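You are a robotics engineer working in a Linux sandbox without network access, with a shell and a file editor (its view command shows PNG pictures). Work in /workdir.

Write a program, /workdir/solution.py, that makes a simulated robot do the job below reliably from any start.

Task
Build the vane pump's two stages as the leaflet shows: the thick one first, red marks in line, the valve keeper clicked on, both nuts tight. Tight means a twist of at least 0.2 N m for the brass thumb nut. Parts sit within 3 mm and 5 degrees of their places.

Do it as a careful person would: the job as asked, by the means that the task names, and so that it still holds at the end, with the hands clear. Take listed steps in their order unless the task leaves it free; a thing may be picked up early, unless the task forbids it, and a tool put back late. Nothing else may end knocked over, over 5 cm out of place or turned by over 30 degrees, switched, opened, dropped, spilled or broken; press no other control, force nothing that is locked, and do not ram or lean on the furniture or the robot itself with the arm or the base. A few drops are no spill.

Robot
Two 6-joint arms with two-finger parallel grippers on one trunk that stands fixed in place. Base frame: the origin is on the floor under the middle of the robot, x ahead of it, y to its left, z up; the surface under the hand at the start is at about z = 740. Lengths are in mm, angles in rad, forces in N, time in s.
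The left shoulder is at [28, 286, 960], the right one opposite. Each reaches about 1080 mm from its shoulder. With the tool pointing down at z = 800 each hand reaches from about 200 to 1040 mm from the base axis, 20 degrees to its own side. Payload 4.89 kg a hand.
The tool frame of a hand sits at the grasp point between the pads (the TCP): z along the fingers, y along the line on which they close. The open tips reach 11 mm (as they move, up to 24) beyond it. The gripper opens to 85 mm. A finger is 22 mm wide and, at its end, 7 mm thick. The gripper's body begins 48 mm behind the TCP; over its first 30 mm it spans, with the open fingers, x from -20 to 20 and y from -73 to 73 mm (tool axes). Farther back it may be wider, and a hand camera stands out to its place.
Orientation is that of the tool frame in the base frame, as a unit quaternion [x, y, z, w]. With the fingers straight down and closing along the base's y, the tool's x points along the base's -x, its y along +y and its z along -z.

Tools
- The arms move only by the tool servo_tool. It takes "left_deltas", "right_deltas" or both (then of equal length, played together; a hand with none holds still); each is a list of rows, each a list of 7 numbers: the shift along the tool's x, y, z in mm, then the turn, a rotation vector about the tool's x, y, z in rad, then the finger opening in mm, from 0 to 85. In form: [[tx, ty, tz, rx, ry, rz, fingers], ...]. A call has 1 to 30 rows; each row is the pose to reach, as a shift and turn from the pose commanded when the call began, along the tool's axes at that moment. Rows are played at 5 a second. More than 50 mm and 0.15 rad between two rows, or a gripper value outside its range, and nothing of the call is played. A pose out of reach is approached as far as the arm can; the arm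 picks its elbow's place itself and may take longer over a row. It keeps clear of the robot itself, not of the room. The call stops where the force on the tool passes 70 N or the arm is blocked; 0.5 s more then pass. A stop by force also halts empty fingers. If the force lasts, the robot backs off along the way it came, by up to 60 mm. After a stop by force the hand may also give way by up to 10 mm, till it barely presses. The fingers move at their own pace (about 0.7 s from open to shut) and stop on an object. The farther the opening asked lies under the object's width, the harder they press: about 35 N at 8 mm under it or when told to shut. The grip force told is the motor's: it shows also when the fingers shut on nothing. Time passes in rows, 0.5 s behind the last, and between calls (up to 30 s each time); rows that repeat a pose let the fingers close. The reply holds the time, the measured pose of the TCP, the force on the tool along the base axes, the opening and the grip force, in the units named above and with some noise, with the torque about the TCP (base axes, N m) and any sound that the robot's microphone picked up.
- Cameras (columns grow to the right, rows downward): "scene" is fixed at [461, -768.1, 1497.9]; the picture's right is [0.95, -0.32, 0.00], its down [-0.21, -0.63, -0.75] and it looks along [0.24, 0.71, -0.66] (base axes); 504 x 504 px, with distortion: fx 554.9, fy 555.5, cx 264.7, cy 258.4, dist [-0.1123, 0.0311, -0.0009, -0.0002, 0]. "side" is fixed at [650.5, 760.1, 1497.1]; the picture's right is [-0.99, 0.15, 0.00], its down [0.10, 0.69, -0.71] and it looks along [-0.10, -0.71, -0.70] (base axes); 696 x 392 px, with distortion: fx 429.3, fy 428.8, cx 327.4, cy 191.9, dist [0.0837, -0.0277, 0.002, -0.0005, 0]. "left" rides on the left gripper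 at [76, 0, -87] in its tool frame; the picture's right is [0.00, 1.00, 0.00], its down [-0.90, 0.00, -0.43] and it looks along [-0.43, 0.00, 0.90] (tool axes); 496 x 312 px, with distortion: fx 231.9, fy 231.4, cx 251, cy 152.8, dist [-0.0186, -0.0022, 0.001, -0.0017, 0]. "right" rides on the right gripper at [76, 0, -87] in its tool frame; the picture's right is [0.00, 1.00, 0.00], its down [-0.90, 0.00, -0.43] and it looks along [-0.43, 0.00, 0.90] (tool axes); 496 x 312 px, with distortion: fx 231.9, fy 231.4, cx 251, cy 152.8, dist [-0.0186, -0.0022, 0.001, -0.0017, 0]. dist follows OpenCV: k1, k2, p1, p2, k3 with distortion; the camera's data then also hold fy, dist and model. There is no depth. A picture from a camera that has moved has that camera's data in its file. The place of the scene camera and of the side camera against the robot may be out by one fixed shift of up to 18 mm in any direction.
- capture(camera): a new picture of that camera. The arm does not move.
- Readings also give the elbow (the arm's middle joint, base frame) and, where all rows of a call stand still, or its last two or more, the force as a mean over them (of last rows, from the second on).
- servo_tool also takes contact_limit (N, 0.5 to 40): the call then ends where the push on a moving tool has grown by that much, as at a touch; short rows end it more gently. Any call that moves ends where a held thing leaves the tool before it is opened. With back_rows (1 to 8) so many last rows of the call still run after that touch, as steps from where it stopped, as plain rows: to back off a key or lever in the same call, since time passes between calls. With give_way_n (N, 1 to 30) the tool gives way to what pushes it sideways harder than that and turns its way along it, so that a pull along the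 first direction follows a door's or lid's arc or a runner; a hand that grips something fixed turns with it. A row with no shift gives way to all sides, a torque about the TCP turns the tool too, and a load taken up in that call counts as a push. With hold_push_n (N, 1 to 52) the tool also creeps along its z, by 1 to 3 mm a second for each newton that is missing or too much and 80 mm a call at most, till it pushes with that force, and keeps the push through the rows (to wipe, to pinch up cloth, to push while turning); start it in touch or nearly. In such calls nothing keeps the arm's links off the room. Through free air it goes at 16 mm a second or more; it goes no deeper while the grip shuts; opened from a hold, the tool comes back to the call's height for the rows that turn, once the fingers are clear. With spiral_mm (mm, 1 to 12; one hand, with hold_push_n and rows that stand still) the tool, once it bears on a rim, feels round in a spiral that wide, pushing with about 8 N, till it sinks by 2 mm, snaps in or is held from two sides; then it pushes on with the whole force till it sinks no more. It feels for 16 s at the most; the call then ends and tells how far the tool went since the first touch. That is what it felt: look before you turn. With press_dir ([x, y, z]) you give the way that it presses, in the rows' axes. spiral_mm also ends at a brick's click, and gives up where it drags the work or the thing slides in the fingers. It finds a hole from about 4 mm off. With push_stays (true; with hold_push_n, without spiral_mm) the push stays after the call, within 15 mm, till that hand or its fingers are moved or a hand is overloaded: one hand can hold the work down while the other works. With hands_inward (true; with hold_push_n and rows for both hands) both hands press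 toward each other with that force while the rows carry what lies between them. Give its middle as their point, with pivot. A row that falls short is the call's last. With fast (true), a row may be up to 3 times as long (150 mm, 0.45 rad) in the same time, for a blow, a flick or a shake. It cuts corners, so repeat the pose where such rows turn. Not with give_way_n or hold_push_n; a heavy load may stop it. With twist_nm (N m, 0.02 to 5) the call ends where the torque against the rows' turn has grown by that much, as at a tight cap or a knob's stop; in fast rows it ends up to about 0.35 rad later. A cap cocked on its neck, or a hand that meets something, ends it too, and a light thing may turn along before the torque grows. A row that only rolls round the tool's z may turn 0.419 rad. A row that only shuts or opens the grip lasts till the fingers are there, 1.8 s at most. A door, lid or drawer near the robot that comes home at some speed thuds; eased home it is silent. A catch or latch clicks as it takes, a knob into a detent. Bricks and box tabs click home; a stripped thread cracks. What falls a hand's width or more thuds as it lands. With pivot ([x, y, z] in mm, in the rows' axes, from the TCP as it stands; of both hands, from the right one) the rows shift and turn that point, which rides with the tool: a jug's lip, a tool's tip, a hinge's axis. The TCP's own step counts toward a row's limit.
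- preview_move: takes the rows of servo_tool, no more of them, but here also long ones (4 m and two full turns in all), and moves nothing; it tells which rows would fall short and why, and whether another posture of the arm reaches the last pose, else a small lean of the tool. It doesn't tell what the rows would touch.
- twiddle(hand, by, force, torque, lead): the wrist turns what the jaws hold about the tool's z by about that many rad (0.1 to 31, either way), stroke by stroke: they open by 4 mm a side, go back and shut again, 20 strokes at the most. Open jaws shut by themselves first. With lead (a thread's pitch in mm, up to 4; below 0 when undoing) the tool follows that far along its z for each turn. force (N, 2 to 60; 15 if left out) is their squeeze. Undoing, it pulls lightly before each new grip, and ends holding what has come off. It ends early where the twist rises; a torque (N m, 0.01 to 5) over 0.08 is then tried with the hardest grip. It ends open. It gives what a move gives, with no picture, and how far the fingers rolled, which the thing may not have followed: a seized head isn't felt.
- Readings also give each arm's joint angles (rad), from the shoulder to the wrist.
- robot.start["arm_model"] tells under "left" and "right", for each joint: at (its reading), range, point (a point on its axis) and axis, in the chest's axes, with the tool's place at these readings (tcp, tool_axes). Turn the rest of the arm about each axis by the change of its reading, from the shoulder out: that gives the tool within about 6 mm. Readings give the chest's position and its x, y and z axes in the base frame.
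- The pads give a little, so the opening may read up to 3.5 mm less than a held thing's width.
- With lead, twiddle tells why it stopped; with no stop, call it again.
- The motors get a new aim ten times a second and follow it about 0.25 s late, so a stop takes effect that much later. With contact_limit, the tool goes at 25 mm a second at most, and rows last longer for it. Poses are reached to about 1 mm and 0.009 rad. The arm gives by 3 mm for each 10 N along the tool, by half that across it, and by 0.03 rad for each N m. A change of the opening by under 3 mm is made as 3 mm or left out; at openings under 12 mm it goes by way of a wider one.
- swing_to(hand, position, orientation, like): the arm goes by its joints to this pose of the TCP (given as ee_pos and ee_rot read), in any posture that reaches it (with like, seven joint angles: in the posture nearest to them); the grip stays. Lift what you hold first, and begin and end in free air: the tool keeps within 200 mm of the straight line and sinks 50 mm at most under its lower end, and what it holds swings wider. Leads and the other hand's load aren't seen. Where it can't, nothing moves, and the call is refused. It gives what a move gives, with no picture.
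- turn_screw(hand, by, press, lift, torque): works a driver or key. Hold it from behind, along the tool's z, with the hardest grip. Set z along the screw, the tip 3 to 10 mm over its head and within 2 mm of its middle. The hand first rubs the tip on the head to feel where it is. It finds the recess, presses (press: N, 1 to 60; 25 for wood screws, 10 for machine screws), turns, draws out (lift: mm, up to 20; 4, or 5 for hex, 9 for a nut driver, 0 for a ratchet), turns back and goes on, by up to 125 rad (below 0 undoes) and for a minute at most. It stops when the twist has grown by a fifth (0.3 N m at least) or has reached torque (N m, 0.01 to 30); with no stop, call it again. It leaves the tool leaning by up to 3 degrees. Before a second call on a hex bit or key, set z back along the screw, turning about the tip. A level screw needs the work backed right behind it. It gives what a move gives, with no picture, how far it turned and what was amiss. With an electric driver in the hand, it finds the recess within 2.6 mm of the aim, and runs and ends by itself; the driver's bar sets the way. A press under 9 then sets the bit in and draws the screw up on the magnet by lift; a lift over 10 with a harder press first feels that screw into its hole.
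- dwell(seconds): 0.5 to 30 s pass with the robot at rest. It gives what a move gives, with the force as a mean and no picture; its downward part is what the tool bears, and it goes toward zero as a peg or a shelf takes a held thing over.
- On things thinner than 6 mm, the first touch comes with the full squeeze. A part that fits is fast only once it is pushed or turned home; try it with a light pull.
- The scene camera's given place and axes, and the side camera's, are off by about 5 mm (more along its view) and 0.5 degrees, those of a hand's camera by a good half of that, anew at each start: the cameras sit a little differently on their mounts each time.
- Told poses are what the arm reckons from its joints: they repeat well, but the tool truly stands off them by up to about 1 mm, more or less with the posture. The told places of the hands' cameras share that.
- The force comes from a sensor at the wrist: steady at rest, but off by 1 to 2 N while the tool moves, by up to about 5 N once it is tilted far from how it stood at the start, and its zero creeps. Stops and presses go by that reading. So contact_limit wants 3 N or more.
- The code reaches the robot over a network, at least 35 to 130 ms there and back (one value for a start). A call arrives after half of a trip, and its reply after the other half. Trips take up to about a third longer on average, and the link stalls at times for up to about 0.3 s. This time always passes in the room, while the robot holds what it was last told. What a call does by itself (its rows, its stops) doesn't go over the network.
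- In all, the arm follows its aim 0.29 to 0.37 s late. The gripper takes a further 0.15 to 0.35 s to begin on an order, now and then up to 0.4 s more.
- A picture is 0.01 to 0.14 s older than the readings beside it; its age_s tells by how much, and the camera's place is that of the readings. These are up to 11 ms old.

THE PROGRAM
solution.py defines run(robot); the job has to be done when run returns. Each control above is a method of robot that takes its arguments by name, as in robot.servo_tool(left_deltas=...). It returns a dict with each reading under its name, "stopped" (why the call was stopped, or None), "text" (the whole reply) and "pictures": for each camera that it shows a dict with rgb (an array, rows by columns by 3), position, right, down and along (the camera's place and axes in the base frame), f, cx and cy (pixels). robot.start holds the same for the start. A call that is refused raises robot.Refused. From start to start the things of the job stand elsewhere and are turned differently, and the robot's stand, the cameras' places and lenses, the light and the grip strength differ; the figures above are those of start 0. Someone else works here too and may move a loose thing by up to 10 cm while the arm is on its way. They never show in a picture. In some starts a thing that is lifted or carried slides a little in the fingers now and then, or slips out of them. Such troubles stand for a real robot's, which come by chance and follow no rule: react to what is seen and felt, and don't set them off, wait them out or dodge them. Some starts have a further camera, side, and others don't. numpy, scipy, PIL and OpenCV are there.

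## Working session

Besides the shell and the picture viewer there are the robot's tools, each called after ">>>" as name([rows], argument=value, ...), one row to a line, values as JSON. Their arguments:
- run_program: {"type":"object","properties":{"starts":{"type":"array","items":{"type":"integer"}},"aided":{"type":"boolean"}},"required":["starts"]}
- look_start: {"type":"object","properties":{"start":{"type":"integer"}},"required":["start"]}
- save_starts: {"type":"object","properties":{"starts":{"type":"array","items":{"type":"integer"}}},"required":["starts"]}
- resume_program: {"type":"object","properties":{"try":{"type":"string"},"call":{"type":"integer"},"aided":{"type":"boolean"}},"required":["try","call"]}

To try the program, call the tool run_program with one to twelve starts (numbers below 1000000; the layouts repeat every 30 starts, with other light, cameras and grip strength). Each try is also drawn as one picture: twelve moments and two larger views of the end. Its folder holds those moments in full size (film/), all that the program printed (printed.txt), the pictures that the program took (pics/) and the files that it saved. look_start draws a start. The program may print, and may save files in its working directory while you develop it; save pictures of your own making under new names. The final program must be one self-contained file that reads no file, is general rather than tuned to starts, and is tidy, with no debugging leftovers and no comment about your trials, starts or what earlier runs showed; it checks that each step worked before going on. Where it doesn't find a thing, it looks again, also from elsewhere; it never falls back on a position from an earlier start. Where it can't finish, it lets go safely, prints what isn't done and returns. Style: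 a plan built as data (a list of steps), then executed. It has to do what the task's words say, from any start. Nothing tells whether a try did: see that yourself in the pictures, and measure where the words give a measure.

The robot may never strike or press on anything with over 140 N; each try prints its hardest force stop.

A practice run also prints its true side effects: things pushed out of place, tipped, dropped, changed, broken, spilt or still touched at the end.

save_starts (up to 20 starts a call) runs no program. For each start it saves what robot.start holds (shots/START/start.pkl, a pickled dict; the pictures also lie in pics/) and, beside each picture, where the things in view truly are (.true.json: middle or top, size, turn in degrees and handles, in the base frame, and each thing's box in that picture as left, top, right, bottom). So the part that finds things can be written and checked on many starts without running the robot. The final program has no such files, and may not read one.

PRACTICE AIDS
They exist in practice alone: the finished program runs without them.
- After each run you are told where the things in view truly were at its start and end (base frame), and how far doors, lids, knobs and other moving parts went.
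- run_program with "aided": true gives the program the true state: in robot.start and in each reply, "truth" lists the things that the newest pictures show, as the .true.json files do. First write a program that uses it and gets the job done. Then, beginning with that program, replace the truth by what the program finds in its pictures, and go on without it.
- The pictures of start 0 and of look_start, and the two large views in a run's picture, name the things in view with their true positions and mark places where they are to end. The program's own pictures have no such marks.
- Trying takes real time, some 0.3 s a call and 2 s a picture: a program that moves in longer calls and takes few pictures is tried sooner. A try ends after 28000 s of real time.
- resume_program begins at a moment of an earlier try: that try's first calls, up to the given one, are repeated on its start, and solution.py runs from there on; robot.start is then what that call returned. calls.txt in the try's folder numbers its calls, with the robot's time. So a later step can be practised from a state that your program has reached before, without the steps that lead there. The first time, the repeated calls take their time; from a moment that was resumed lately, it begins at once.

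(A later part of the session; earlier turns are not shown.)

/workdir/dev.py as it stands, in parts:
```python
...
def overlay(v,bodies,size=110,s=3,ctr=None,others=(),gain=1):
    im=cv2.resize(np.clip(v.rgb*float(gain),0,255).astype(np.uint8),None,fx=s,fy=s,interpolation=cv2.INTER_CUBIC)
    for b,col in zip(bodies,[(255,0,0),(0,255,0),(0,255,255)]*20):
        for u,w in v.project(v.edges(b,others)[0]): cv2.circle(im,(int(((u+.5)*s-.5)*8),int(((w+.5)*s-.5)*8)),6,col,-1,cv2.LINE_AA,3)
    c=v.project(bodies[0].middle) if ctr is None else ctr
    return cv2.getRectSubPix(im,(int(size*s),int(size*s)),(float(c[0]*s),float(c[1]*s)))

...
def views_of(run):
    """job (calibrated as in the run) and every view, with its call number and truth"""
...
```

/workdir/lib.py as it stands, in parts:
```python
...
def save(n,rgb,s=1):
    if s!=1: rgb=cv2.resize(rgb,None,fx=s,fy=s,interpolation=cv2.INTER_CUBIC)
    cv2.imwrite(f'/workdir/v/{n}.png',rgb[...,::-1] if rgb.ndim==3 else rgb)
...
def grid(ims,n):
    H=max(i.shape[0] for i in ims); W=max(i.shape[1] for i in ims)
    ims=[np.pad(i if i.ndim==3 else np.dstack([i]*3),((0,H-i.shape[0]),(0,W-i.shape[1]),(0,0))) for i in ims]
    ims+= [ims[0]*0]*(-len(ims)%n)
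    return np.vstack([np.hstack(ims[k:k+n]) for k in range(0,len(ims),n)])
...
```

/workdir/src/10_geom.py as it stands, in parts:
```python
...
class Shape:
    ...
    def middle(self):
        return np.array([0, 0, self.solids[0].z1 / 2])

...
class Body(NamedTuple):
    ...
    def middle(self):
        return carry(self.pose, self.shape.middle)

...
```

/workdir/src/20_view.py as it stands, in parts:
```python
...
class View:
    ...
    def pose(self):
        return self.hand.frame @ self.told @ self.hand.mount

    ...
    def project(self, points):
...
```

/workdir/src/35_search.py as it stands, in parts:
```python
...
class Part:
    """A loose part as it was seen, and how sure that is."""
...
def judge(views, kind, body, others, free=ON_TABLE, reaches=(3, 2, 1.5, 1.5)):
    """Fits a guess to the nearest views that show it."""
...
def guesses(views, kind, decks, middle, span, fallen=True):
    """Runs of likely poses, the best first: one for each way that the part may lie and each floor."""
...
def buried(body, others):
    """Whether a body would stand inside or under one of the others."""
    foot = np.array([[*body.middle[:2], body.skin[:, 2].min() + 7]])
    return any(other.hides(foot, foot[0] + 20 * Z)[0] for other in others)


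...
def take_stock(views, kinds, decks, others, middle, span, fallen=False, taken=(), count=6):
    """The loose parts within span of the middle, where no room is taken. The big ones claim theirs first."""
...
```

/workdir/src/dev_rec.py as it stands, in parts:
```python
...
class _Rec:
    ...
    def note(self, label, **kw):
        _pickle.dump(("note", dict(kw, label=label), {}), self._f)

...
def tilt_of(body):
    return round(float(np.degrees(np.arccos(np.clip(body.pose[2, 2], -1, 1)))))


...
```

```bash
cd /workdir; cat src/10_geom.py src/20_view.py
```

```text
import itertools
from contextlib import suppress
from dataclasses import dataclass
from functools import cache, cached_property
from typing import NamedTuple

import cv2
import numpy as np
from numpy.linalg import inv, norm
from scipy import ndimage
from scipy.spatial.transform import Rotation

TABLE = 740.0
X, Y, Z = np.eye(3)


# ---------------------------------------------------------------- poses (4 x 4 matrices)

def shift(x=0.0, y=0.0, z=0.0):
    pose = np.eye(4)
    pose[:3, 3] = x, y, z
    return pose


def turn(vector):
    pose = np.eye(4)
    pose[:3, :3] = Rotation.from_rotvec(vector).as_matrix()
    return pose


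def placed(x, y, z, yaw=0.0):
    return shift(x, y, z) @ turn(yaw * Z)


def raised(pose, by):
    return shift(0, 0, by) @ pose


def at_height(pose, z):
    return raised(pose, z - pose[2, 3])


def facing(x, z):
    """The turned pose with these axes."""
    pose = np.eye(4)
    pose[:3, :3] = np.c_[x, np.cross(z, x), z]
    return pose


def apart(first, second):
    """Distance and angle between two poses."""
    return norm(first[:3, 3] - second[:3, 3]), norm(turn_of(inv(first) @ second))


def carry(pose, points):
    return np.asarray(points, float) @ pose[:3, :3].T + pose[:3, 3]


def nudged(pose, twist, about):
    """The pose, turned about a point and shifted, both along the base axes."""
    return shift(*(about + twist[:3])) @ turn(twist[3:]) @ shift(*-about) @ pose


def turn_of(pose):
    return Rotation.from_matrix(pose[:3, :3]).as_rotvec()


def yaw_of(pose):
    return np.arctan2(pose[1, 0], pose[0, 0])


def wrap(angle):
    return (angle + np.pi) % (2 * np.pi) - np.pi


def unit(vector):
    return vector / (norm(vector, axis=-1, keepdims=True) + 1e-9)


DOWN = turn(np.pi * Y)


# ---------------------------------------------------------------- shapes

class Solid(NamedTuple):
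    """A prism along z: a rectangle of half sizes a, b whose corners have the radius r."""
    a: float
    b: float
    r: float
    z0: float
    z1: float
    x: float = 0.0
    y: float = 0.0

    def across(self, points):
        """Signed distance from the outline, seen along z."""
        u = abs(points[..., 0] - self.x) - self.a + self.r
        v = abs(points[..., 1] - self.y) - self.b + self.r
        return np.hypot(u.clip(0), v.clip(0)) + np.maximum(u, v).clip(None, 0) - self.r

    def distance(self, points):
        across, along = self.across(points), np.maximum(self.z0 - points[..., 2], points[..., 2] - self.z1)
        return np.hypot(across.clip(0), along.clip(0)) + np.maximum(across, along).clip(None, 0)

    def farthest(self, direction):
        return (self.x, self.y) + np.sign(direction) * (self.a - self.r, self.b - self.r) + self.r * direction

    def corners(self):
        return np.array(list(itertools.product(
            (self.x - self.a, self.x + self.a), (self.y - self.b, self.y + self.b), (self.z0, self.z1))))

    def hides(self, points, eye):
        way = eye - points + 1e-9
        low, high = self.corners()[[0, -1]]
        first, second = (low + 0.05 - points) / way, (high - 0.05 - points) / way
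        enter = np.minimum(first, second).max(1).clip(0)
        leave = np.maximum(first, second).min(1).clip(None, 1)
        along = np.linspace(enter, leave, 7)[..., None]
        return (enter < leave) & (self.across(points + along * way).min(0) < -0.1)


def disc(r, z0, z1, x=0.0, y=0.0):
    return Solid(r, r, r, z0, z1, x, y)


def block(x0, x1, y0, y1, z0, z1):
    return Solid(abs(x1 - x0) / 2, abs(y1 - y0) / 2, 0.3, z0, z1, (x0 + x1) / 2, (y0 + y1) / 2)


@cache
def outline(solid):
    """Evenly spaced points of a solid's outline, and the outward directions there."""
    angles = (np.arange(200) + 0.5) * np.pi / 100
    path = solid.farthest(np.c_[np.cos(angles), np.sin(angles)])
    path = np.vstack([path, path[:1]])
    length = np.r_[0, norm(np.diff(path, axis=0), axis=1).cumsum()]
    count = 4 * round(np.sqrt(length[-1]) * 1.1)
    at = (np.arange(count) + 0.5) * length[-1] / count
    points = np.c_[np.interp(at, length, path[:, 0]), np.interp(at, length, path[:, 1])]
    outward = np.c_[[solid.across(points + step) - solid.across(points - step) for step in 0.05 * np.eye(2)]].T
    return points, unit(outward)


@dataclass(frozen=True)
class Shape:
    """Solids, and holes or prints of which only the rims are seen."""
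    solids: tuple
    holes: tuple = ()
    notches: tuple = ()

    @cached_property
    def height(self):
        return max(solid.z1 for solid in self.solids)

    @cached_property
    def middle(self):
        return np.array([0, 0, self.solids[0].z1 / 2])

    @cached_property
    def radius(self):
        return max(np.hypot(abs(s.x) + s.a - s.r, abs(s.y) + s.b - s.r) + s.r for s in self.solids)

    @cached_property
    def skin(self):
        """Points on the solids' walls."""
        return np.vstack([np.c_[outline(solid)[0], np.full(len(outline(solid)[0]), z)] for solid in self.solids
                          for z in np.linspace(solid.z0, solid.z1, int((solid.z1 - solid.z0) / 15) + 2)])

    @cached_property
    def rims(self):
        """Each rim's solid, points, outward directions and whether a wall stands under it."""
        rims = []
        for solid in self.solids + self.holes + self.notches:
            points, outward = outline(solid)
            keep = np.ones(len(points), bool)
            if solid in self.notches:
                keep = self.solids[0].across(points) < -0.7
            elif solid in self.solids:
                for notch in self.notches:
                    keep &= notch.across(points) > 0.7
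            rims.append((solid, points[keep], outward[keep], solid in self.solids))
        return rims

    def on_top(self, points):
        """Which of the points, seen along z, lie on the first solid's top face."""
        first = self.solids[0]
        taken = [solid.across(points) < 0 for solid in self.solids + self.holes + self.notches
                 if solid != first and solid.z1 >= first.z1]
        return (first.across(points) < 0) & ~np.any(taken, axis=0)

    @cached_property
    def face(self):
        """Points on that top face, away from its rims."""
        first = self.solids[0]
        grid = np.dstack(np.meshgrid(*(np.linspace(-half, half, 9) * 0.85 for half in (first.a, first.b))))
        grid = (grid + (first.x, first.y))[self.on_top(grid + (first.x, first.y))]
        return np.c_[grid, np.full(len(grid), first.z1)]

    def edges(self, eye):
        """Points and directions of the edges that an eye at this place sees."""
        points, along = [], []
        for solid, rim, outward, walled in self.rims:
            sight = eye[:2] - rim
            wall = (sight * outward).sum(1) * (solid.z1 - solid.z0) * walled
            broad = wall > 1.8 * norm(eye - (solid.x, solid.y, solid.z1))
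            for z, facing in ((solid.z1, eye[2] > solid.z1), (solid.z0, eye[2] < solid.z0)):
                keep = broad | facing
                points.append(np.c_[rim, np.full(len(rim), z)][keep])
                along.append(np.c_[-outward[:, 1], outward[:, 0], np.zeros(len(rim))][keep])
            if broad.any():
                count = max(2, round(np.sqrt(solid.z1 - solid.z0) * 1.5))
                heights = solid.z0 + (np.arange(count) + 0.5) / count * (solid.z1 - solid.z0)
                for side in (1, -1):
                    flank = np.array([solid.x, solid.y])
                    for _ in range(3):
                        flank = solid.farthest(unit(flank - eye[:2])[::-1] * (side, -side))
                    points.append(np.c_[np.tile(flank, (count, 1)), heights])
                    along.append(np.tile(Z, (count, 1)))
        points, along = np.vstack(points), np.vstack(along)
        seen = ~self.hides(points, eye)
        return points[seen], along[seen]

    def hides(self, points, eye):
        return np.any([solid.hides(points, eye) for solid in self.solids], axis=0)


class Body(NamedTuple):
    shape: Shape
    pose: np.ndarray

    @property
    def middle(self):
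        return carry(self.pose, self.shape.middle)

    @property
    def skin(self):
        return carry(self.pose, self.shape.skin)

    @property
    def face(self):
        """Points that show its colour from above: on its top, or half way down if it lies on its side."""
        return carry(self.pose, self.shape.face * (1, 1, 0.5 + 0.5 * np.round(self.pose[2, 2])))

    @property
    def deck(self):
        """The height of the first solid's top, on which other things may come to lie."""
        return self.pose[2, 3] + self.shape.solids[0].z1

    def beside(self, point):
        """How far a point lies outside that solid's outline."""
        return self.shape.solids[0].across(carry(inv(self.pose), point))

    def hides(self, points, eye):
        back = inv(self.pose)
        return self.shape.hides(carry(back, points), carry(back, eye))

    def distance(self, points, far=40.0):
        """Signed distance of the nearest of the points, up to far."""
        points, skin = carry(inv(self.pose), points), self.shape.skin
        points = points[((points > skin.min(0) - far) & (points < skin.max(0) + far)).all(1)]
        return min(solid.distance(points).min(initial=far) for solid in self.shape.solids) if len(points) else far

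    def gap(self, others, far=40.0):
        """The least room between this body and the others, up to far."""
        skin, least = self.skin, far
        for other in others:
            if norm(skin - other.pose[:3, 3], axis=1).min() < np.hypot(other.shape.radius, other.shape.height) + far:
                least = min(least, other.distance(skin, far), self.distance(other.skin, far))
        return least


def tip_reach(opening):
    """How far the finger tips reach beyond the TCP; they swing on an arc."""
    return np.sqrt(57.15 ** 2 - (opening / 2 - 5.1) ** 2) - 32.2


@cache
def jaws(opening):
    """Pads, fingers, links and palm in the tool frame."""
    tip, half = tip_reach(opening), opening / 2
    fingers = (block(-wide, wide, side * half, side * (half + thick), back, front) for side in (1, -1)
               for wide, thick, back, front in ((11, 7, tip - 12, tip), (11, 14, tip - 42, tip - 12), (14, 32, -48, tip - 42)))
    return Shape((*fingers, block(-15.5, 15.5, -73, 73, -62, -48)))


@cache
def gripper(opening):
    """The jaws with the hand's body, its camera and the wrist."""
    return Shape((*jaws(opening).solids, block(-20, 20, -73, 73, -78, -62), Solid(38, 60, 36, -170, -78),
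                  block(45, 100, -24, 24, -125, -70), disc(60, -300, -170)))


# ---------------------------------------------------------------- pictures

class View:
    """A hand camera's picture with the hand's state when it was taken."""

    def __init__(self, hand, picture):
        self.hand, self.rgb = hand, picture["rgb"]
        self.told = shift(*picture["position"])
        self.told[:3, :3] = Rotation.from_matrix(np.c_[picture["right"], picture["down"], picture["along"]]).as_matrix()
        self.opening = round(hand.opening)
        self.focal = np.array([picture["f"], picture.get("fy", picture["f"])])
        self.centre = np.array([picture["cx"], picture["cy"]])
        self.dist = np.array(picture.get("dist", [0.0] * 5), float)

    @property
    def pose(self):
        return self.hand.frame @ self.told @ self.hand.mount

    @property
    def tool(self):
        return self.hand.frame @ self.told @ inv(CAMERA)

    @property
    def eye(self):
        return self.pose[:3, 3]

    def project(self, points):
        local = carry(inv(self.pose), points)
        depth = local[..., 2].clip(1)
        x, y = (local[..., 0] / depth).clip(-2, 2), (local[..., 1] / depth).clip(-2, 2)
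        k1, k2, p1, p2, k3 = self.dist
        r = x * x + y * y
        scale = 1 + r * (k1 + r * (k2 + r * k3))
        bent = np.stack([x * scale + 2 * p1 * x * y + p2 * (r + 2 * x * x),
                         y * scale + 2 * p2 * x * y + p1 * (r + 2 * y * y)], -1)
        return bent * self.focal + self.centre

    def inside(self, pixels):
        return ((pixels > 3) & (pixels < np.array(self.rgb.shape[1::-1]) - 4)).all(-1)

    def sees(self, points, others=()):
        seen = self.inside(self.project(points)) & ~Body(jaws(self.opening), self.tool).hides(points, self.eye)
        for body in others:
            seen &= ~body.hides(points + Z, self.eye)
        return seen

    @cached_property
    def smooth(self):
        return cv2.GaussianBlur(self.rgb.astype(np.float32), (0, 0), 0.6)

    @cached_property
    def faint(self):
        """For each pixel, the slope of brightness that grain and soft shadows reach."""
        grey = self.smooth.mean(2)
        grain = np.median(abs(cv2.Sobel(grey, -1, 1, 0, scale=1 / 8)))
        return 2.0 * grain + 0.02 * cv2.GaussianBlur(grey, (0, 0), 2)

    @cached_property
    def grain_of_edges(self):
        """For each pixel, a vector of length 0 to 1 at twice the angle of the edge there."""
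        gx, gy = (cv2.Sobel(self.smooth, -1, *order, scale=1 / 8) for order in ((1, 0), (0, 1)))
        xx, yy, xy = (gx * gx).mean(2), (gy * gy).mean(2), (gx * gy).mean(2)
        power = xx + yy
        strongest = cv2.dilate(power, np.ones((5, 5), np.uint8))
        return np.dstack([yy - xx, -2 * xy]) / (0.7 * power + 0.3 * strongest + self.faint ** 2)[..., None]

    @cached_property
    def open_sight(self):
        """For each pixel, 1 where the fingers leave the sight free."""
        free = np.pad(np.ones(np.array(self.rgb.shape[:2]) - 4, np.float32), 2)
        for solid in jaws(self.opening).solids:
            corners = self.project(carry(self.tool, solid.corners())).astype(np.int32)
            cv2.fillConvexPoly(free, cv2.convexHull(corners), 0)
        return cv2.erode(free, np.ones((9, 9), np.uint8), borderValue=1)

    @cached_property
    def tint(self):
        """For each pixel, its hue as a vector, and its brightness; both against the grey table."""
        def against(grey):
            red, green, blue = np.moveaxis(self.smooth / grey, 2, 0)
            bright = (red + green + blue) / 3
            return np.dstack([np.dstack([red - (green + blue) / 2, 0.87 * (green - blue)]) / (bright + 0.15)[..., None], bright])

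        grey = np.float32([128, 128, 128])
        for limit in (0.25, 0.12, 0.08):
            grey = np.median(self.smooth[(norm(against(grey)[..., :2], axis=2) < limit) & (self.open_sight > 0)], axis=0)
        return against(grey)

    def edges(self, body, others=()):
        """The body's visible edge points in the base frame, and their directions."""
        points, along = body.shape.edges(carry(inv(body.pose), self.eye))
        points, along = carry(body.pose, points), along @ body.pose[:3, :3].T
        seen = self.sees(points, others)
        return points[seen], along[seen]

    def agreement(self, points, along):
        """How well the picture's edges run along the given ones, point by point."""
        pixels = self.project(points)
        way = unit(self.project(points + 0.2 * along) - pixels)
        found = sample(self.grain_of_edges, pixels)
        return found[..., 0] * (way[..., 0] ** 2 - way[..., 1] ** 2) + found[..., 1] * 2 * way[..., 0] * way[..., 1]

    def nearest_edges(self, pixels, normals, reach):
        """Distance along each normal to the best edge within reach, and how distinct that is."""
        steps = np.arange(-reach - 1, reach + 1.01, 0.25)
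        strip = sample(self.smooth, pixels[:, None] + steps[:, None] * normals[:, None], cv2.INTER_CUBIC)
        slope, steps = norm(strip[:, 4:] - strip[:, :-4], axis=2) / np.sqrt(3), steps[2:-2]
        before, at, after = slope[:, :-2], slope[:, 1:-1], slope[:, 2:]
        merit = at * ((at >= before) & (at >= after)) * np.exp(-(steps[1:-1] / reach) ** 2)
        best = np.arange(len(pixels)), merit.argmax(1)
        between = 0.5 * (before - after)[best] / np.minimum((before - 2 * at + after)[best], -1e-6)
        strength = at[best] ** 2 * (merit[best] > 0)
        return (steps[1:-1][best[1]] + 0.25 * between.clip(-1, 1),
                strength / (strength + 4 * sample(self.faint, pixels) ** 2 + 1e-6))


def sample(image, pixels, method=cv2.INTER_LINEAR):
    flat = pixels.reshape(-1, 2).astype(np.float32)
    padded = np.pad(flat, ((0, 1024 - len(flat) % 1024), (0, 0))).reshape(-1, 1024, 2)
    values = cv2.remap(image, padded, None, method).reshape(-1, *image.shape[2:])
    return values[:len(flat)].reshape(pixels.shape[:-1] + image.shape[2:])


def match(views, body, others=()):
    """The share of the body's edges that the views bear out."""
    found = np.concatenate([view.agreement(*view.edges(body, others)) for view in views])
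    return found.sum() / max(len(found), 12)


def freedom(shifts=(), turns=()):
    """The ways in which a pose may be out: shifts and turns, each as long as is likely."""
    return np.array([[*way, 0, 0, 0] for way in shifts] + [[0, 0, 0, *way] for way in turns], float).T


ON_TABLE = freedom((5 * X, 5 * Y, 0.3 * Z), (0.2 * Z,))
ANY_WAY = freedom((5 * X, 5 * Y, 5 * Z), (0.3 * X, 0.3 * Y, 0.3 * Z))
MOUNT_ERROR = np.array([3, 3, 3, 0.005, 0.005, 0.005])


def refine(views, body, free=ON_TABLE, others=(), reaches=(4, 3, 2, 1.5, 1.5), calibrate=False):
    """Draws the body's edges onto those of the views. With calibrate, the camera's mount gives too."""
    count = free.shape[1]
    state = np.zeros(count + 6 * calibrate)
    hand, start, mount = views[0].hand, body, views[0].hand.mount
    for reach in reaches:
        slopes, misses, weights = [], [], []
        for view in views:
            points, along = view.edges(body, others)
            pixels = view.project(points)
            normals = unit(view.project(points + 0.2 * along) - pixels)[:, ::-1] * (1, -1)
            miss, weight = view.nearest_edges(pixels, normals, reach)
            pull = np.stack([((view.project(points + 0.1 * axis) - pixels) * normals).sum(1) for axis in (X, Y, Z)], 1) * 10
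            slope = np.c_[pull, np.cross(points - body.middle, pull)] @ free
            if calibrate:
                axes = view.pose[:3, :3]
                slope = np.c_[slope, -np.c_[pull @ axes, np.cross(points - view.eye, pull) @ axes] * MOUNT_ERROR]
            slopes.append(slope), misses.append(miss), weights.append(weight)
        slope, miss, weight = np.vstack(slopes), np.concatenate(misses), np.concatenate(weights)
        step = np.zeros_like(state)
        for scale in reach * np.array([1, 0.5, 0.3, 0.25]):
            trust = weight / (1 + ((miss - slope @ step) / scale) ** 2) / reach ** 2 * 4
            step = np.linalg.solve(slope.T * trust @ slope + np.eye(len(state)), slope.T @ (trust * miss) - state)
        state += step
        body = Body(body.shape, nudged(start.pose, free @ state[:count], start.middle))
        if calibrate:
            hand.mount = mount @ nudged(np.eye(4), state[count:] * MOUNT_ERROR, np.zeros(3))
    return body
```

```bash
cd /workdir; cat src/40_hand.py src/dev_rec.py dev.py lib.py hist.py; cat runs/019_start4/log.txt | cut -c1-200
```

```text
# ---------------------------------------------------------------- the arms

CAMERA = shift(76.3, 0, -87.3) @ turn(-0.445 * Y) @ turn(np.pi / 2 * Z)


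class Posture(NamedTuple):
    """The way from shoulder to wrist, the arm's heading, the last joint's angle and the places of the wrist's joints."""
    stretch: float
    heading: float
    roll: float
    joints: np.ndarray


class Slipped(Exception):
    """The part has left the fingers."""


class Hand:
    """One arm with its gripper and its camera."""

    def __init__(self, robot, side):
        self.robot, self.side = robot, side
        self.sign = 1 if side == "left" else -1
        self.root = np.add(robot.start["chest position"], robot.start["arm_model"][side]["point"][0])
        self.mount, self.frame = np.eye(4), np.eye(4)
        self.held = None
        self.read(robot.start)
        self.asked = min(self.opening, 85.0)
        self.rest = shift(350, 450 * self.sign, 1050) @ DOWN

    def read(self, reply, aim=None):
        """Takes in a reply. The pose aimed at is finer than the reading, as long as the two agree."""
        side = self.side
        self.reply = reply
        self.pose = shift(*reply[f"{side}_ee_pos"])
        self.pose[:3, :3] = Rotation.from_quat(reply[f"{side}_ee_rot"]).as_matrix()
        self.pose = self.frame @ self.pose
        if aim is not None and np.less(apart(aim, self.pose), (2, 0.015)).all():
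            self.pose = aim
        self.opening = reply[f"{side}_grip_width"]
        self.force = np.array(reply.get(f"{side}_mean force", reply[f"{side}_ft_force"]))
        if self.held and self.opening < self.asked + 2:
            self.held = None
            raise Slipped
        return reply

    @property
    def place(self):
        return self.pose[:3, 3]

    def posture(self, pose):
        """What a tool pose asks of the arm."""
        wrist = carry(pose, -242 * Z) - self.root
        heading = np.arctan2(wrist[1], wrist[0]) + self.sign * np.arcsin(min(1, 133.5 / norm(wrist[:2])))
        across = np.array([-np.sin(heading), np.cos(heading), 0])
        outward = unit(np.cross(pose[:3, 2], across))
        knuckle = wrist - 100 * outward
        forearm = knuckle - across * (wrist @ across)
        roll = np.arctan2(np.cross(outward, pose[:3, 0]) @ pose[:3, 2], -outward @ pose[:3, 0])
        return Posture(norm(forearm), heading, roll, self.root + [wrist, knuckle, forearm])

    def reaches(self, pose):
        posture = self.posture(pose)
        return 230 < posture.stretch < 802 and abs(posture.roll) < 2.85 and posture.joints[:, 2].min() > TABLE + 100

    def play(self, poses, opening=None, **options):
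        """One servo call through the given poses."""
        self.asked = self.asked if opening is None else float(np.clip(opening, 0, 85))
        steps = [inv(self.pose) @ pose for pose in poses]
        rows = [[*step[:3, 3].tolist(), *turn_of(step).tolist(), self.asked] for step in steps]
        reply = self.robot.servo_tool(**{f"{self.side}_deltas": rows}, **options)
        return self.read(reply, None if reply["stopped"] or "hold_push_n" in options else poses[-1])

    def line(self, start, goal, stride):
        """Poses along a straight line; the tool turns the way that keeps the last joint in its range."""
        before, after = self.posture(start), self.posture(goal)
        swing = after.heading + after.roll - before.heading - before.roll
        rest = turn_of(inv(turn(swing * Z) @ start) @ goal)
        way = goal[:3, 3] - start[:3, 3]
        count = int(max(norm(way) / stride, (abs(swing) + norm(rest)) / 0.135)) + 1
        poses = []
        for share in np.arange(1, count + 1) / count:
            pose = turn(share * swing * Z) @ start @ turn(share * rest)
            pose[:3, 3] = start[:3, 3] + share * way
            poses.append(pose)
        return poses

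    def move(self, *goals, opening=None, stride=40.0, rest=1, **options):
        """Goes through the goals in straight lines. Tells why it stopped short, or None."""
        poses = [self.pose]
        for goal in goals:
            poses += self.line(poses[-1], goal, stride)
        poses = poses[1:] + poses[-1:] * rest
        while poses:
            turned = np.cumsum([norm(turn_of(inv(a) @ b)) for a, b in zip([self.pose] + poses, poses)])
            count = min(30, (turned < 2.4).sum())
            stopped = self.play(poses[:count], opening, **options)["stopped"]
            if stopped:
                return stopped
            poses = poses[count:]
        return None

    def grip(self, opening):
        self.play([self.pose] * 3, opening)

    def look(self):
        view = View(self, self.robot.capture(camera=self.side)["pictures"][self.side])
        self.pose = view.tool
        return view


# ---- development recorder
import pickle as _pickle


class _Rec:
    def __init__(self, robot):
        self._r, self.start, self.Refused, self.n = robot, robot.start, robot.Refused, 0
        self._f = open("rec.pkl", "wb")
        self._put("start", {}, robot.start)

    def _put(self, name, kw, reply):
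        r = dict(reply)
        r["pictures"] = {k: dict(p, rgb=cv2.imencode(".png", p["rgb"])[1]) for k, p in reply.get("pictures", {}).items()}
        _pickle.dump((name, kw, r), self._f)
        self._f.flush()

    def note(self, label, **kw):
        _pickle.dump(("note", dict(kw, label=label), {}), self._f)

    def __getattr__(self, name):
        fn = getattr(self._r, name)

        def call(**kw):
            reply = fn(**kw)
            self.n += 1
            if 'truth' in reply: _last['truth'] = reply['truth']
            if name == 'servo_tool' and ((reply['stopped'] and 'contact_limit' not in kw and 'hold_push_n' not in kw) or 'heard' in reply['text']): log('  !', self.n, reply['stopped'], [l for l in reply['text'].split('\n') if l.startswith('heard')])
            self._put(name, kw, reply)
            return reply
        return call


_run = run


def run(robot):
    _run(_Rec(robot))


_logf = open("log.txt", "w")


def log(*a):
    def nice(x):
        if isinstance(x, np.ndarray): return np.round(x, 1).tolist()
        if isinstance(x, (list, tuple)): return [nice(y) for y in x]
        return float(x) if isinstance(x, np.floating) else x
    print(*[nice(x) for x in a], file=_logf, flush=True)


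def tilt_of(body):
    return round(float(np.degrees(np.arccos(np.clip(body.pose[2, 2], -1, 1)))))


def truth_all(kind):
    return "TRUE", [(t["centre"], t["tilt"]) for t in _last.get("truth") or [] if kind.name in t["name"]]


def heard(hand):
    return [l for l in hand.reply["text"].split("\n") if l.startswith("heard")]


def truth_of(hand, kind, body):
    r = _last.get("truth") or []
    r = [t for t in r if kind.name.split()[-1] in t["name"]]
    if not r:
        return ""
    mid = carry(body.pose, [0, 0, kind.shape.height / 2])
    t = min(r, key=lambda t: norm(t["centre"] - mid))
    return f"TRUE {np.round(t['centre'] - mid, 1).tolist()} yaw {round(float(np.degrees(wrap(np.radians(t['yaw']) - yaw_of(body.pose)))))} tilt {t['tilt']}"


_last = {}
import pickle, cv2, numpy as np, glob
from lib import grid, save
def load(run):
    run=(glob.glob(f'/workdir/runs/{run}')+glob.glob(f'/workdir/runs/{run}*'))[0]; out=[]
    with open(run+'/rec.pkl','rb') as f:
        while True:
            try: n,kw,r=pickle.load(f)
            except (EOFError,pickle.UnpicklingError): break
            for p in r.get('pictures',{}).values(): p['rgb']=cv2.imdecode(p['rgb'],1)
            out.append((n,kw,r))
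    return out
class Fake:
    def __init__(s,start): s.start=start
def overlay(v,bodies,size=110,s=3,ctr=None,others=(),gain=1):
    im=cv2.resize(np.clip(v.rgb*float(gain),0,255).astype(np.uint8),None,fx=s,fy=s,interpolation=cv2.INTER_CUBIC)
    for b,col in zip(bodies,[(255,0,0),(0,255,0),(0,255,255)]*20):
        for u,w in v.project(v.edges(b,others)[0]): cv2.circle(im,(int(((u+.5)*s-.5)*8),int(((w+.5)*s-.5)*8)),6,col,-1,cv2.LINE_AA,3)
    c=v.project(bodies[0].middle) if ctr is None else ctr
    return cv2.getRectSubPix(im,(int(size*s),int(size*s)),(float(c[0]*s),float(c[1]*s)))

def dataset(run):
    """hands, calibration views, survey views"""
    import solution as S
    R=load(run); st=R[0][2]
    H={s:S.Hand(Fake(st),s) for s in('left','right')}
    first=[S.View(H[s],st['pictures'][s]) for s in H]
    V={'calib':[],'survey':[]}; T={}; lab=None
    for n,kw,r in R[1:]:
        if n=='note': lab=kw['label']
        elif n=='capture': V.setdefault(lab,[]).append(S.View(H[kw['camera']],r['pictures'][kw['camera']]))
        elif n=='servo_tool':
            for h in H.values(): h.read(r)
        for t in r.get('truth',[]): T[(t['name'],tuple(t['centre']))]=t
    return H,first,V,list(T.values())

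def surveys():
    C=pickle.load(open('/workdir/calib.pkl','rb'))
    for run in sorted({k[0] for k in C}):
        H,first,V,T=dataset(run)
        for s,h in H.items(): h.mount,h.frame,pump=C[run,s]
        yield run,H,first,V,T,pump

def noted(run):
    """(note, view) pairs with the hands calibrated as in the run"""
    import solution as S
    R=load(run); H={s:S.Hand(Fake(R[0][2]),s) for s in('left','right')}
    out=[]; note=None; cal={'left':[],'right':[]}; job=S.Builder(Fake(R[0][2])); job.hands=list(H.values()); job.find_pump()
    for n,kw,r in R[1:]:
        if n=='note': note=kw
        elif n=='capture':
            h=H[kw['camera']]; v=S.View(h,r['pictures'][h.side]); v.truth=r.get('truth',[]); cal[h.side].append(v)
            if len(cal[h.side])==5:
                it=iter(cal[h.side]); job.look_from=lambda *a: next(it); job.calibrate(h,h.side=='right')
            if note: out.append((note,v)); note=None
        else:
            for h in H.values(): h.read(r)
    return job,out

def views_of(run):
    """job (calibrated as in the run) and every view, with its call number and truth"""
    import solution as S
    R=load(run); H={s:S.Hand(Fake(R[0][2]),s) for s in('left','right')}
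    out=[]; note=None; cal={'left':[],'right':[]}; job=S.Builder(Fake(R[0][2])); job.hands=list(H.values()); job.find_pump(); k=0
    for n,kw,r in R[1:]:
        if n=='note': note=kw; continue
        k+=1
        if n=='capture':
            h=H[kw['camera']]; v=S.View(h,r['pictures'][h.side]); v.truth=r.get('truth',[]); v.n=k; v.note=note; note=None; cal[h.side].append(v); out.append(v)
            if len(cal[h.side])==5:
                it=iter(cal[h.side]); job.look_from=lambda *a: next(it); job.calibrate(h,h.side=='right')
        else:
            for h in H.values(): h.read(r)
    return job,out
import numpy as np, cv2, pickle, json, glob
from scipy.spatial.transform import Rotation as Rot
class Cam:
    def __init__(s,p):
        s.rgb=p.get('rgb'); s.pos=np.array(p['position'],float)
        s.R=np.array([p['right'],p['down'],p['along']],float)
        s.K=np.array([[p['f'],0,p['cx']],[0,p.get('fy',p['f']),p['cy']],[0,0,1.]])
        s.d=np.array(p.get('dist',[0]*5),float)
    def proj(s,P):
        P=np.asarray(P,float); q=(P-s.pos)@s.R.T
        x=q[...,0]/q[...,2]; y=q[...,1]/q[...,2]; r=x*x+y*y
        k1,k2,p1,p2,k3=s.d; g=1+k1*r+k2*r*r+k3*r**3
        xd=x*g+2*p1*x*y+p2*(r+2*x*x); yd=y*g+p1*(r+2*y*y)+2*p2*x*y
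        return np.stack([s.K[0,0]*xd+s.K[0,2],s.K[1,1]*yd+s.K[1,2]],-1)
    def ray(s,uv):
        uv=np.asarray(uv,float); n=cv2.undistortPoints(uv.reshape(-1,1,2),s.K,s.d).reshape(-1,2)
        d=np.c_[n,np.ones(len(n))]@s.R
        return d.reshape(uv.shape[:-1]+(3,))
    def onz(s,uv,z):
        d=s.ray(uv); return s.pos+d*((z-s.pos[2])/d[...,2:3])
def tri(obs):
    A=np.zeros((3,3));b=np.zeros(3)
    for c,uv in obs:
        d=c.ray(uv); d/=np.linalg.norm(d); M=np.eye(3)-np.outer(d,d); A+=M;b+=M@c.pos
    return np.linalg.solve(A,b)
def start(i): return pickle.load(open(f'/workdir/shots/{i}/start.pkl','rb'))
def truth(i):
    T={}
    for f in glob.glob(f'/workdir/shots/{i}/pics/*.true.json'):
        for t in json.load(open(f))['things']: T[(t['name'],tuple(t['centre']))]=t
    return [T[k] for k in sorted(T)]
def loadcam(png):
    p=json.load(open(png[:-4]+'.json')); p['rgb']=cv2.imread(png)[...,::-1].copy(); return Cam(p)
def ortho(c,x0,x1,y0,y1,z,s=2,interp=cv2.INTER_CUBIC):
    X,Y=np.meshgrid(np.arange(x1,x0,-1/s),np.arange(y1,y0,-1/s),indexing='ij')
    uv=c.proj(np.stack([X,Y,np.full_like(X,z)],-1)).astype(np.float32)
    return cv2.remap(c.rgb,uv[...,0],uv[...,1],interp)
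def save(n,rgb,s=1):
    if s!=1: rgb=cv2.resize(rgb,None,fx=s,fy=s,interpolation=cv2.INTER_CUBIC)
    cv2.imwrite(f'/workdir/v/{n}.png',rgb[...,::-1] if rgb.ndim==3 else rgb)
def pk(run,name):
    r=pickle.load(open(f'/workdir/runs/{run}/{name}.pkl','rb')); c=Cam(list(r['pictures'].values())[0]); c.r=r; return c
def crop(c,w,h,s,cx=251,cy=153):
    return cv2.resize(c.rgb[max(0,cy-h//2):cy+h//2,max(0,cx-w//2):cx+w//2],None,fx=s,fy=s,interpolation=cv2.INTER_CUBIC)
def grid(ims,n):
    H=max(i.shape[0] for i in ims); W=max(i.shape[1] for i in ims)
    ims=[np.pad(i if i.ndim==3 else np.dstack([i]*3),((0,H-i.shape[0]),(0,W-i.shape[1]),(0,0))) for i in ims]
    ims+= [ims[0]*0]*(-len(ims)%n)
    return np.vstack([np.hstack(ims[k:k+n]) for k in range(0,len(ims),n)])
def patch(c,ctr,yaw,z,hx,hy,s=6,gridmm=0,gain=None):
    """rectified view in the part's frame: columns = part x, rows = -part y"""
    u=np.arange(-hx,hx+1e-6,1/s); v=np.arange(hy,-hy-1e-6,-1/s); U,V=np.meshgrid(u,v)
    cs,sn=np.cos(yaw),np.sin(yaw)
    P=np.stack([ctr[0]+cs*U-sn*V,ctr[1]+sn*U+cs*V,np.full_like(U,z)],-1)
    uv=c.proj(P).astype(np.float32); im=cv2.remap(c.rgb,uv[...,0],uv[...,1],cv2.INTER_CUBIC)
    if gain: im=np.clip(im.astype(float)*gain,0,255).astype(np.uint8)
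    if gridmm:
        o=im.copy()
        for x in np.arange(-(hx//gridmm)*gridmm,hx+.1,gridmm): cv2.line(o,(int(round((x+hx)*s)),0),(int(round((x+hx)*s)),9999),(255,0,0) if x==0 else (0,255,255),1)
        for y in np.arange(-(hy//gridmm)*gridmm,hy+.1,gridmm): cv2.line(o,(0,int(round((hy-y)*s))),(9999,int(round((hy-y)*s))),(255,0,0) if y==0 else (0,255,255),1)
        im=cv2.addWeighted(im,.7,o,.3,0)
    return im
import sys, numpy as np
from dev import load
run,name=sys.argv[1:3]; lo,hi=(int(a) for a in sys.argv[3:5]) if len(sys.argv)>3 else (0,9999)
R=load(run); n=0; last=None
for nm,kw,r in R[1:]:
    if nm=='note': continue
    n+=1
    if not lo<=n<=hi: continue
    t=[(t['centre'],t['yaw'],t['tilt']) for t in r.get('truth',[]) if name in t['name']]
    side='left' if 'left_deltas' in kw or kw.get('camera')=='left' or kw.get('hand')=='left' else 'right'
    if len(sys.argv)>3 or (t and t!=last): print(n,nm[:5],side[0],r.get('time'),r.get(side+'_ee_pos'),r.get(side+'_grip_width'),t if nm=='capture' or t!=last else '',(r.get('stopped') or '')[:70])
    if t: last=t
holders [[564.5, -204.2, 740.5], [694.7, -140.6, 740.0]] 19
===== thick stator call 54
inspect thick stator 0.73 0 [459.4, 197.6, 753.0] TRUE [-0.4, 0.4, 0.0] yaw -180 tilt 0
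mark 0.78 0.6800000071525574
hold left 2.8 seat width 58 tool [0.0, -0.0, 34.7] [-0.0, 0.0, -1.0]
hover 0.77 [0.2, -0.2, 0.0]
grip 58.1 29.5 [0.7, -0.3, 0.4]
gauge [-0.5, 0.2, -0.2] [-0.0, 0.2, 0.2] 0.78 TRUE [-0.3, 1.1, -0.4] yaw 0 tilt 0
gauge [-0.2, 0.0, 0.3] [-0.0, -0.1, 0.1] 0.69 TRUE [-0.7, 0.1, -0.1] yaw 0 tilt 0
lower True [0.2, -0.1, 89.6] [1.0, -0.1, -4.7] []
spiral [0.5, 0.9, 9.2] [0.4, 0.5, -3.9] 
lower True [0.4, -0.2, 0.1] [0.7, 0.6, -5.4] []
placed 2 [1.1, 0.4, -0.4] 0.72 TRUE [0.9, 0.7, 0.0] yaw 0 tilt 0
===== thick rotor call 86
inspect thick rotor 0.66 0 [751.5, 366.5, 752.9] TRUE [-0.5, 0.5, 0.1] yaw 1 tilt 0
hold left 3.0 seat width 35.5 tool [-0.0, 0.0, 40.5] [0.0, 0.0, -1.0]
hover 0.78 [-0.4, 0.4, 0.0]
grip 35.3 30.9 [0.1, -0.3, 0.7]
gauge [0.1, 0.2, -0.0] [-0.0, -0.2, 0.0] 0.67 TRUE [-0.3, 0.1, -0.1] yaw 1 tilt 0
gauge [-0.3, 0.0, 0.7] [0.0, 0.6, 0.0] 0.58 TRUE [-0.4, 1.5, 0.1] yaw 0 tilt 0
lower True [-0.1, -1.0, 3.7] [0.8, -0.6, -2.2] []
spiral [1.0, -1.8, -2.7] [0.8, -0.1, 6.3] : it sank and bears again, or is held from
placed 2 [0.7, 0.3, -0.4] 0.75 TRUE [0.4, 0.8, 0.2] yaw 0 tilt 0
===== long vane call 115
inspect long vane 0.52 0 [589.4, -149.6, 760.7] TRUE [-0.4, 0.6, 0.3] yaw -180 tilt 0
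hold right 4.0 seat width 5 tool [2.3, -0.0, 41.9] [0.03, 0.0, -1.0]
hover 0.64 [-0.4, 0.5, 0.0]
grip 5.0 33.3 [0.4, -0.2, 0.5]
gauge [-0.4, 0.0, -0.3] [-0.0, -0.1, -0.0] 0.36 TRUE [-0.4, -0.2, 0.4] yaw 0 tilt 1
gauge [-0.2, 0.0, 0.1] [-0.0, -0.1, -0.0] 0.34 TRUE [0.1, -0.3, -0.6] yaw 0 tilt 1
lower False [-0.3, -0.4, -0.2] [-0.2, 2.5, 1.1] []
placed 2 [-0.7, 0.9, 2.4] 0.43 TRUE [-0.6, 1.1, 0.5] yaw -2 tilt 0
===== long vane call 142
inspect short vane 0.55 6 [572.5, -186.1, 764.4] TRUE [0.5, 0.1, -3.4] yaw -180 tilt 0
seek [] ['TRUE', [[[623.0, 106.0, 781.0], 0], [[573.0, -186.0, 761.0], 0]]]
seek [] ['TRUE', [[[623.0, 106.0, 781.0], 0], [[573.0, -186.0, 761.0], 0]]]
seek [] ['TRUE', [[[623.0, 106.0, 781.0], 0], [[573.0, -186.0, 761.0], 0]]]
```

```bash
cd /workdir; cat > t20.py <<'E'
import sys, numpy as np, solution as S
from dev import *
job,V=views_of(sys.argv[1])
i=[k for k,v in enumerate(V) if v.note and v.note['label']=='inspect' and v.n>=int(sys.argv[2])][0]
vs=V[i:i+3]; note=V[i].note; print(note['name'],note['pose'][:3,3],[v.n for v in vs])
kind=[k for k in S.KINDS if k.name==note['name']][0]
part=S.Part(kind,S.Body(kind.shape,note['pose']),.5)
job.holders=[p.body for p in S.take_stock(V[5:14]+V[19:25],[S.VANE_BLOCK],[],job.fixtures,job.pump.pose[:2,3]+(10,-50),(320,540))[:1]]
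print(job.holders[0].pose[:3,3])
res=[]
for k in (S.LONG_VANE,S.SHORT_VANE):
    for bodies in S.guesses(vs,k,job.decks,part.body.middle,20):
        for b in bodies[:2]:
            if S.buried(b,job.fixtures): continue
            j=S.judge(vs,k,b,job.fixtures); t=S.judge(vs,k,j.body,job.fixtures,S.ANY_WAY,(6,4,4,3,2,1.5,1.5))
            res.append((j,t))
res.sort(key=lambda r:-r[0].merit)
for j,t in res[:6]: print(j.kind.name,round(j.merit,2),j.body.middle.round(1),S.tilt_of(j.body),'|',round(t.merit,2),t.body.middle.round(1),S.tilt_of(t.body))
save('t20',grid([overlay(v,b,60,6,others=job.fixtures,ctr=v.project(part.body.middle)) for b in ([],[res[0][0].body],[res[1][0].body]) for v in vs],3))
E
python t20.py 019_start4 142
```

```text
long vane [ 572.36338875 -186.01054043  748.14556908] [144, 146, 148]
[ 564.47947854 -204.15261898  740.46207609]
short vane 0.44 [ 573.3 -185.9  763. ] 0 | 0.55 [ 572.5 -186.1  764.4] 6
long vane 0.44 [ 573.1 -186.   760.7] 0 | 0.47 [ 572.2 -186.1  761.2] 5
long vane 0.4 [ 572.3 -186.   766.9] 0 | 0.47 [ 572.3 -186.2  761.4] 4
short vane 0.31 [ 573.9 -184.6  760.4] 90 | 0.34 [ 573.9 -184.6  760.8] 91
short vane 0.21 [ 576.  -185.7  757. ] 90 | 0.24 [ 574.3 -186.8  762. ] 67
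long vane 0.13 [ 577.6 -181.6  757. ] 90 | 0.09 [ 577.6 -181.6  757.2] 76
```

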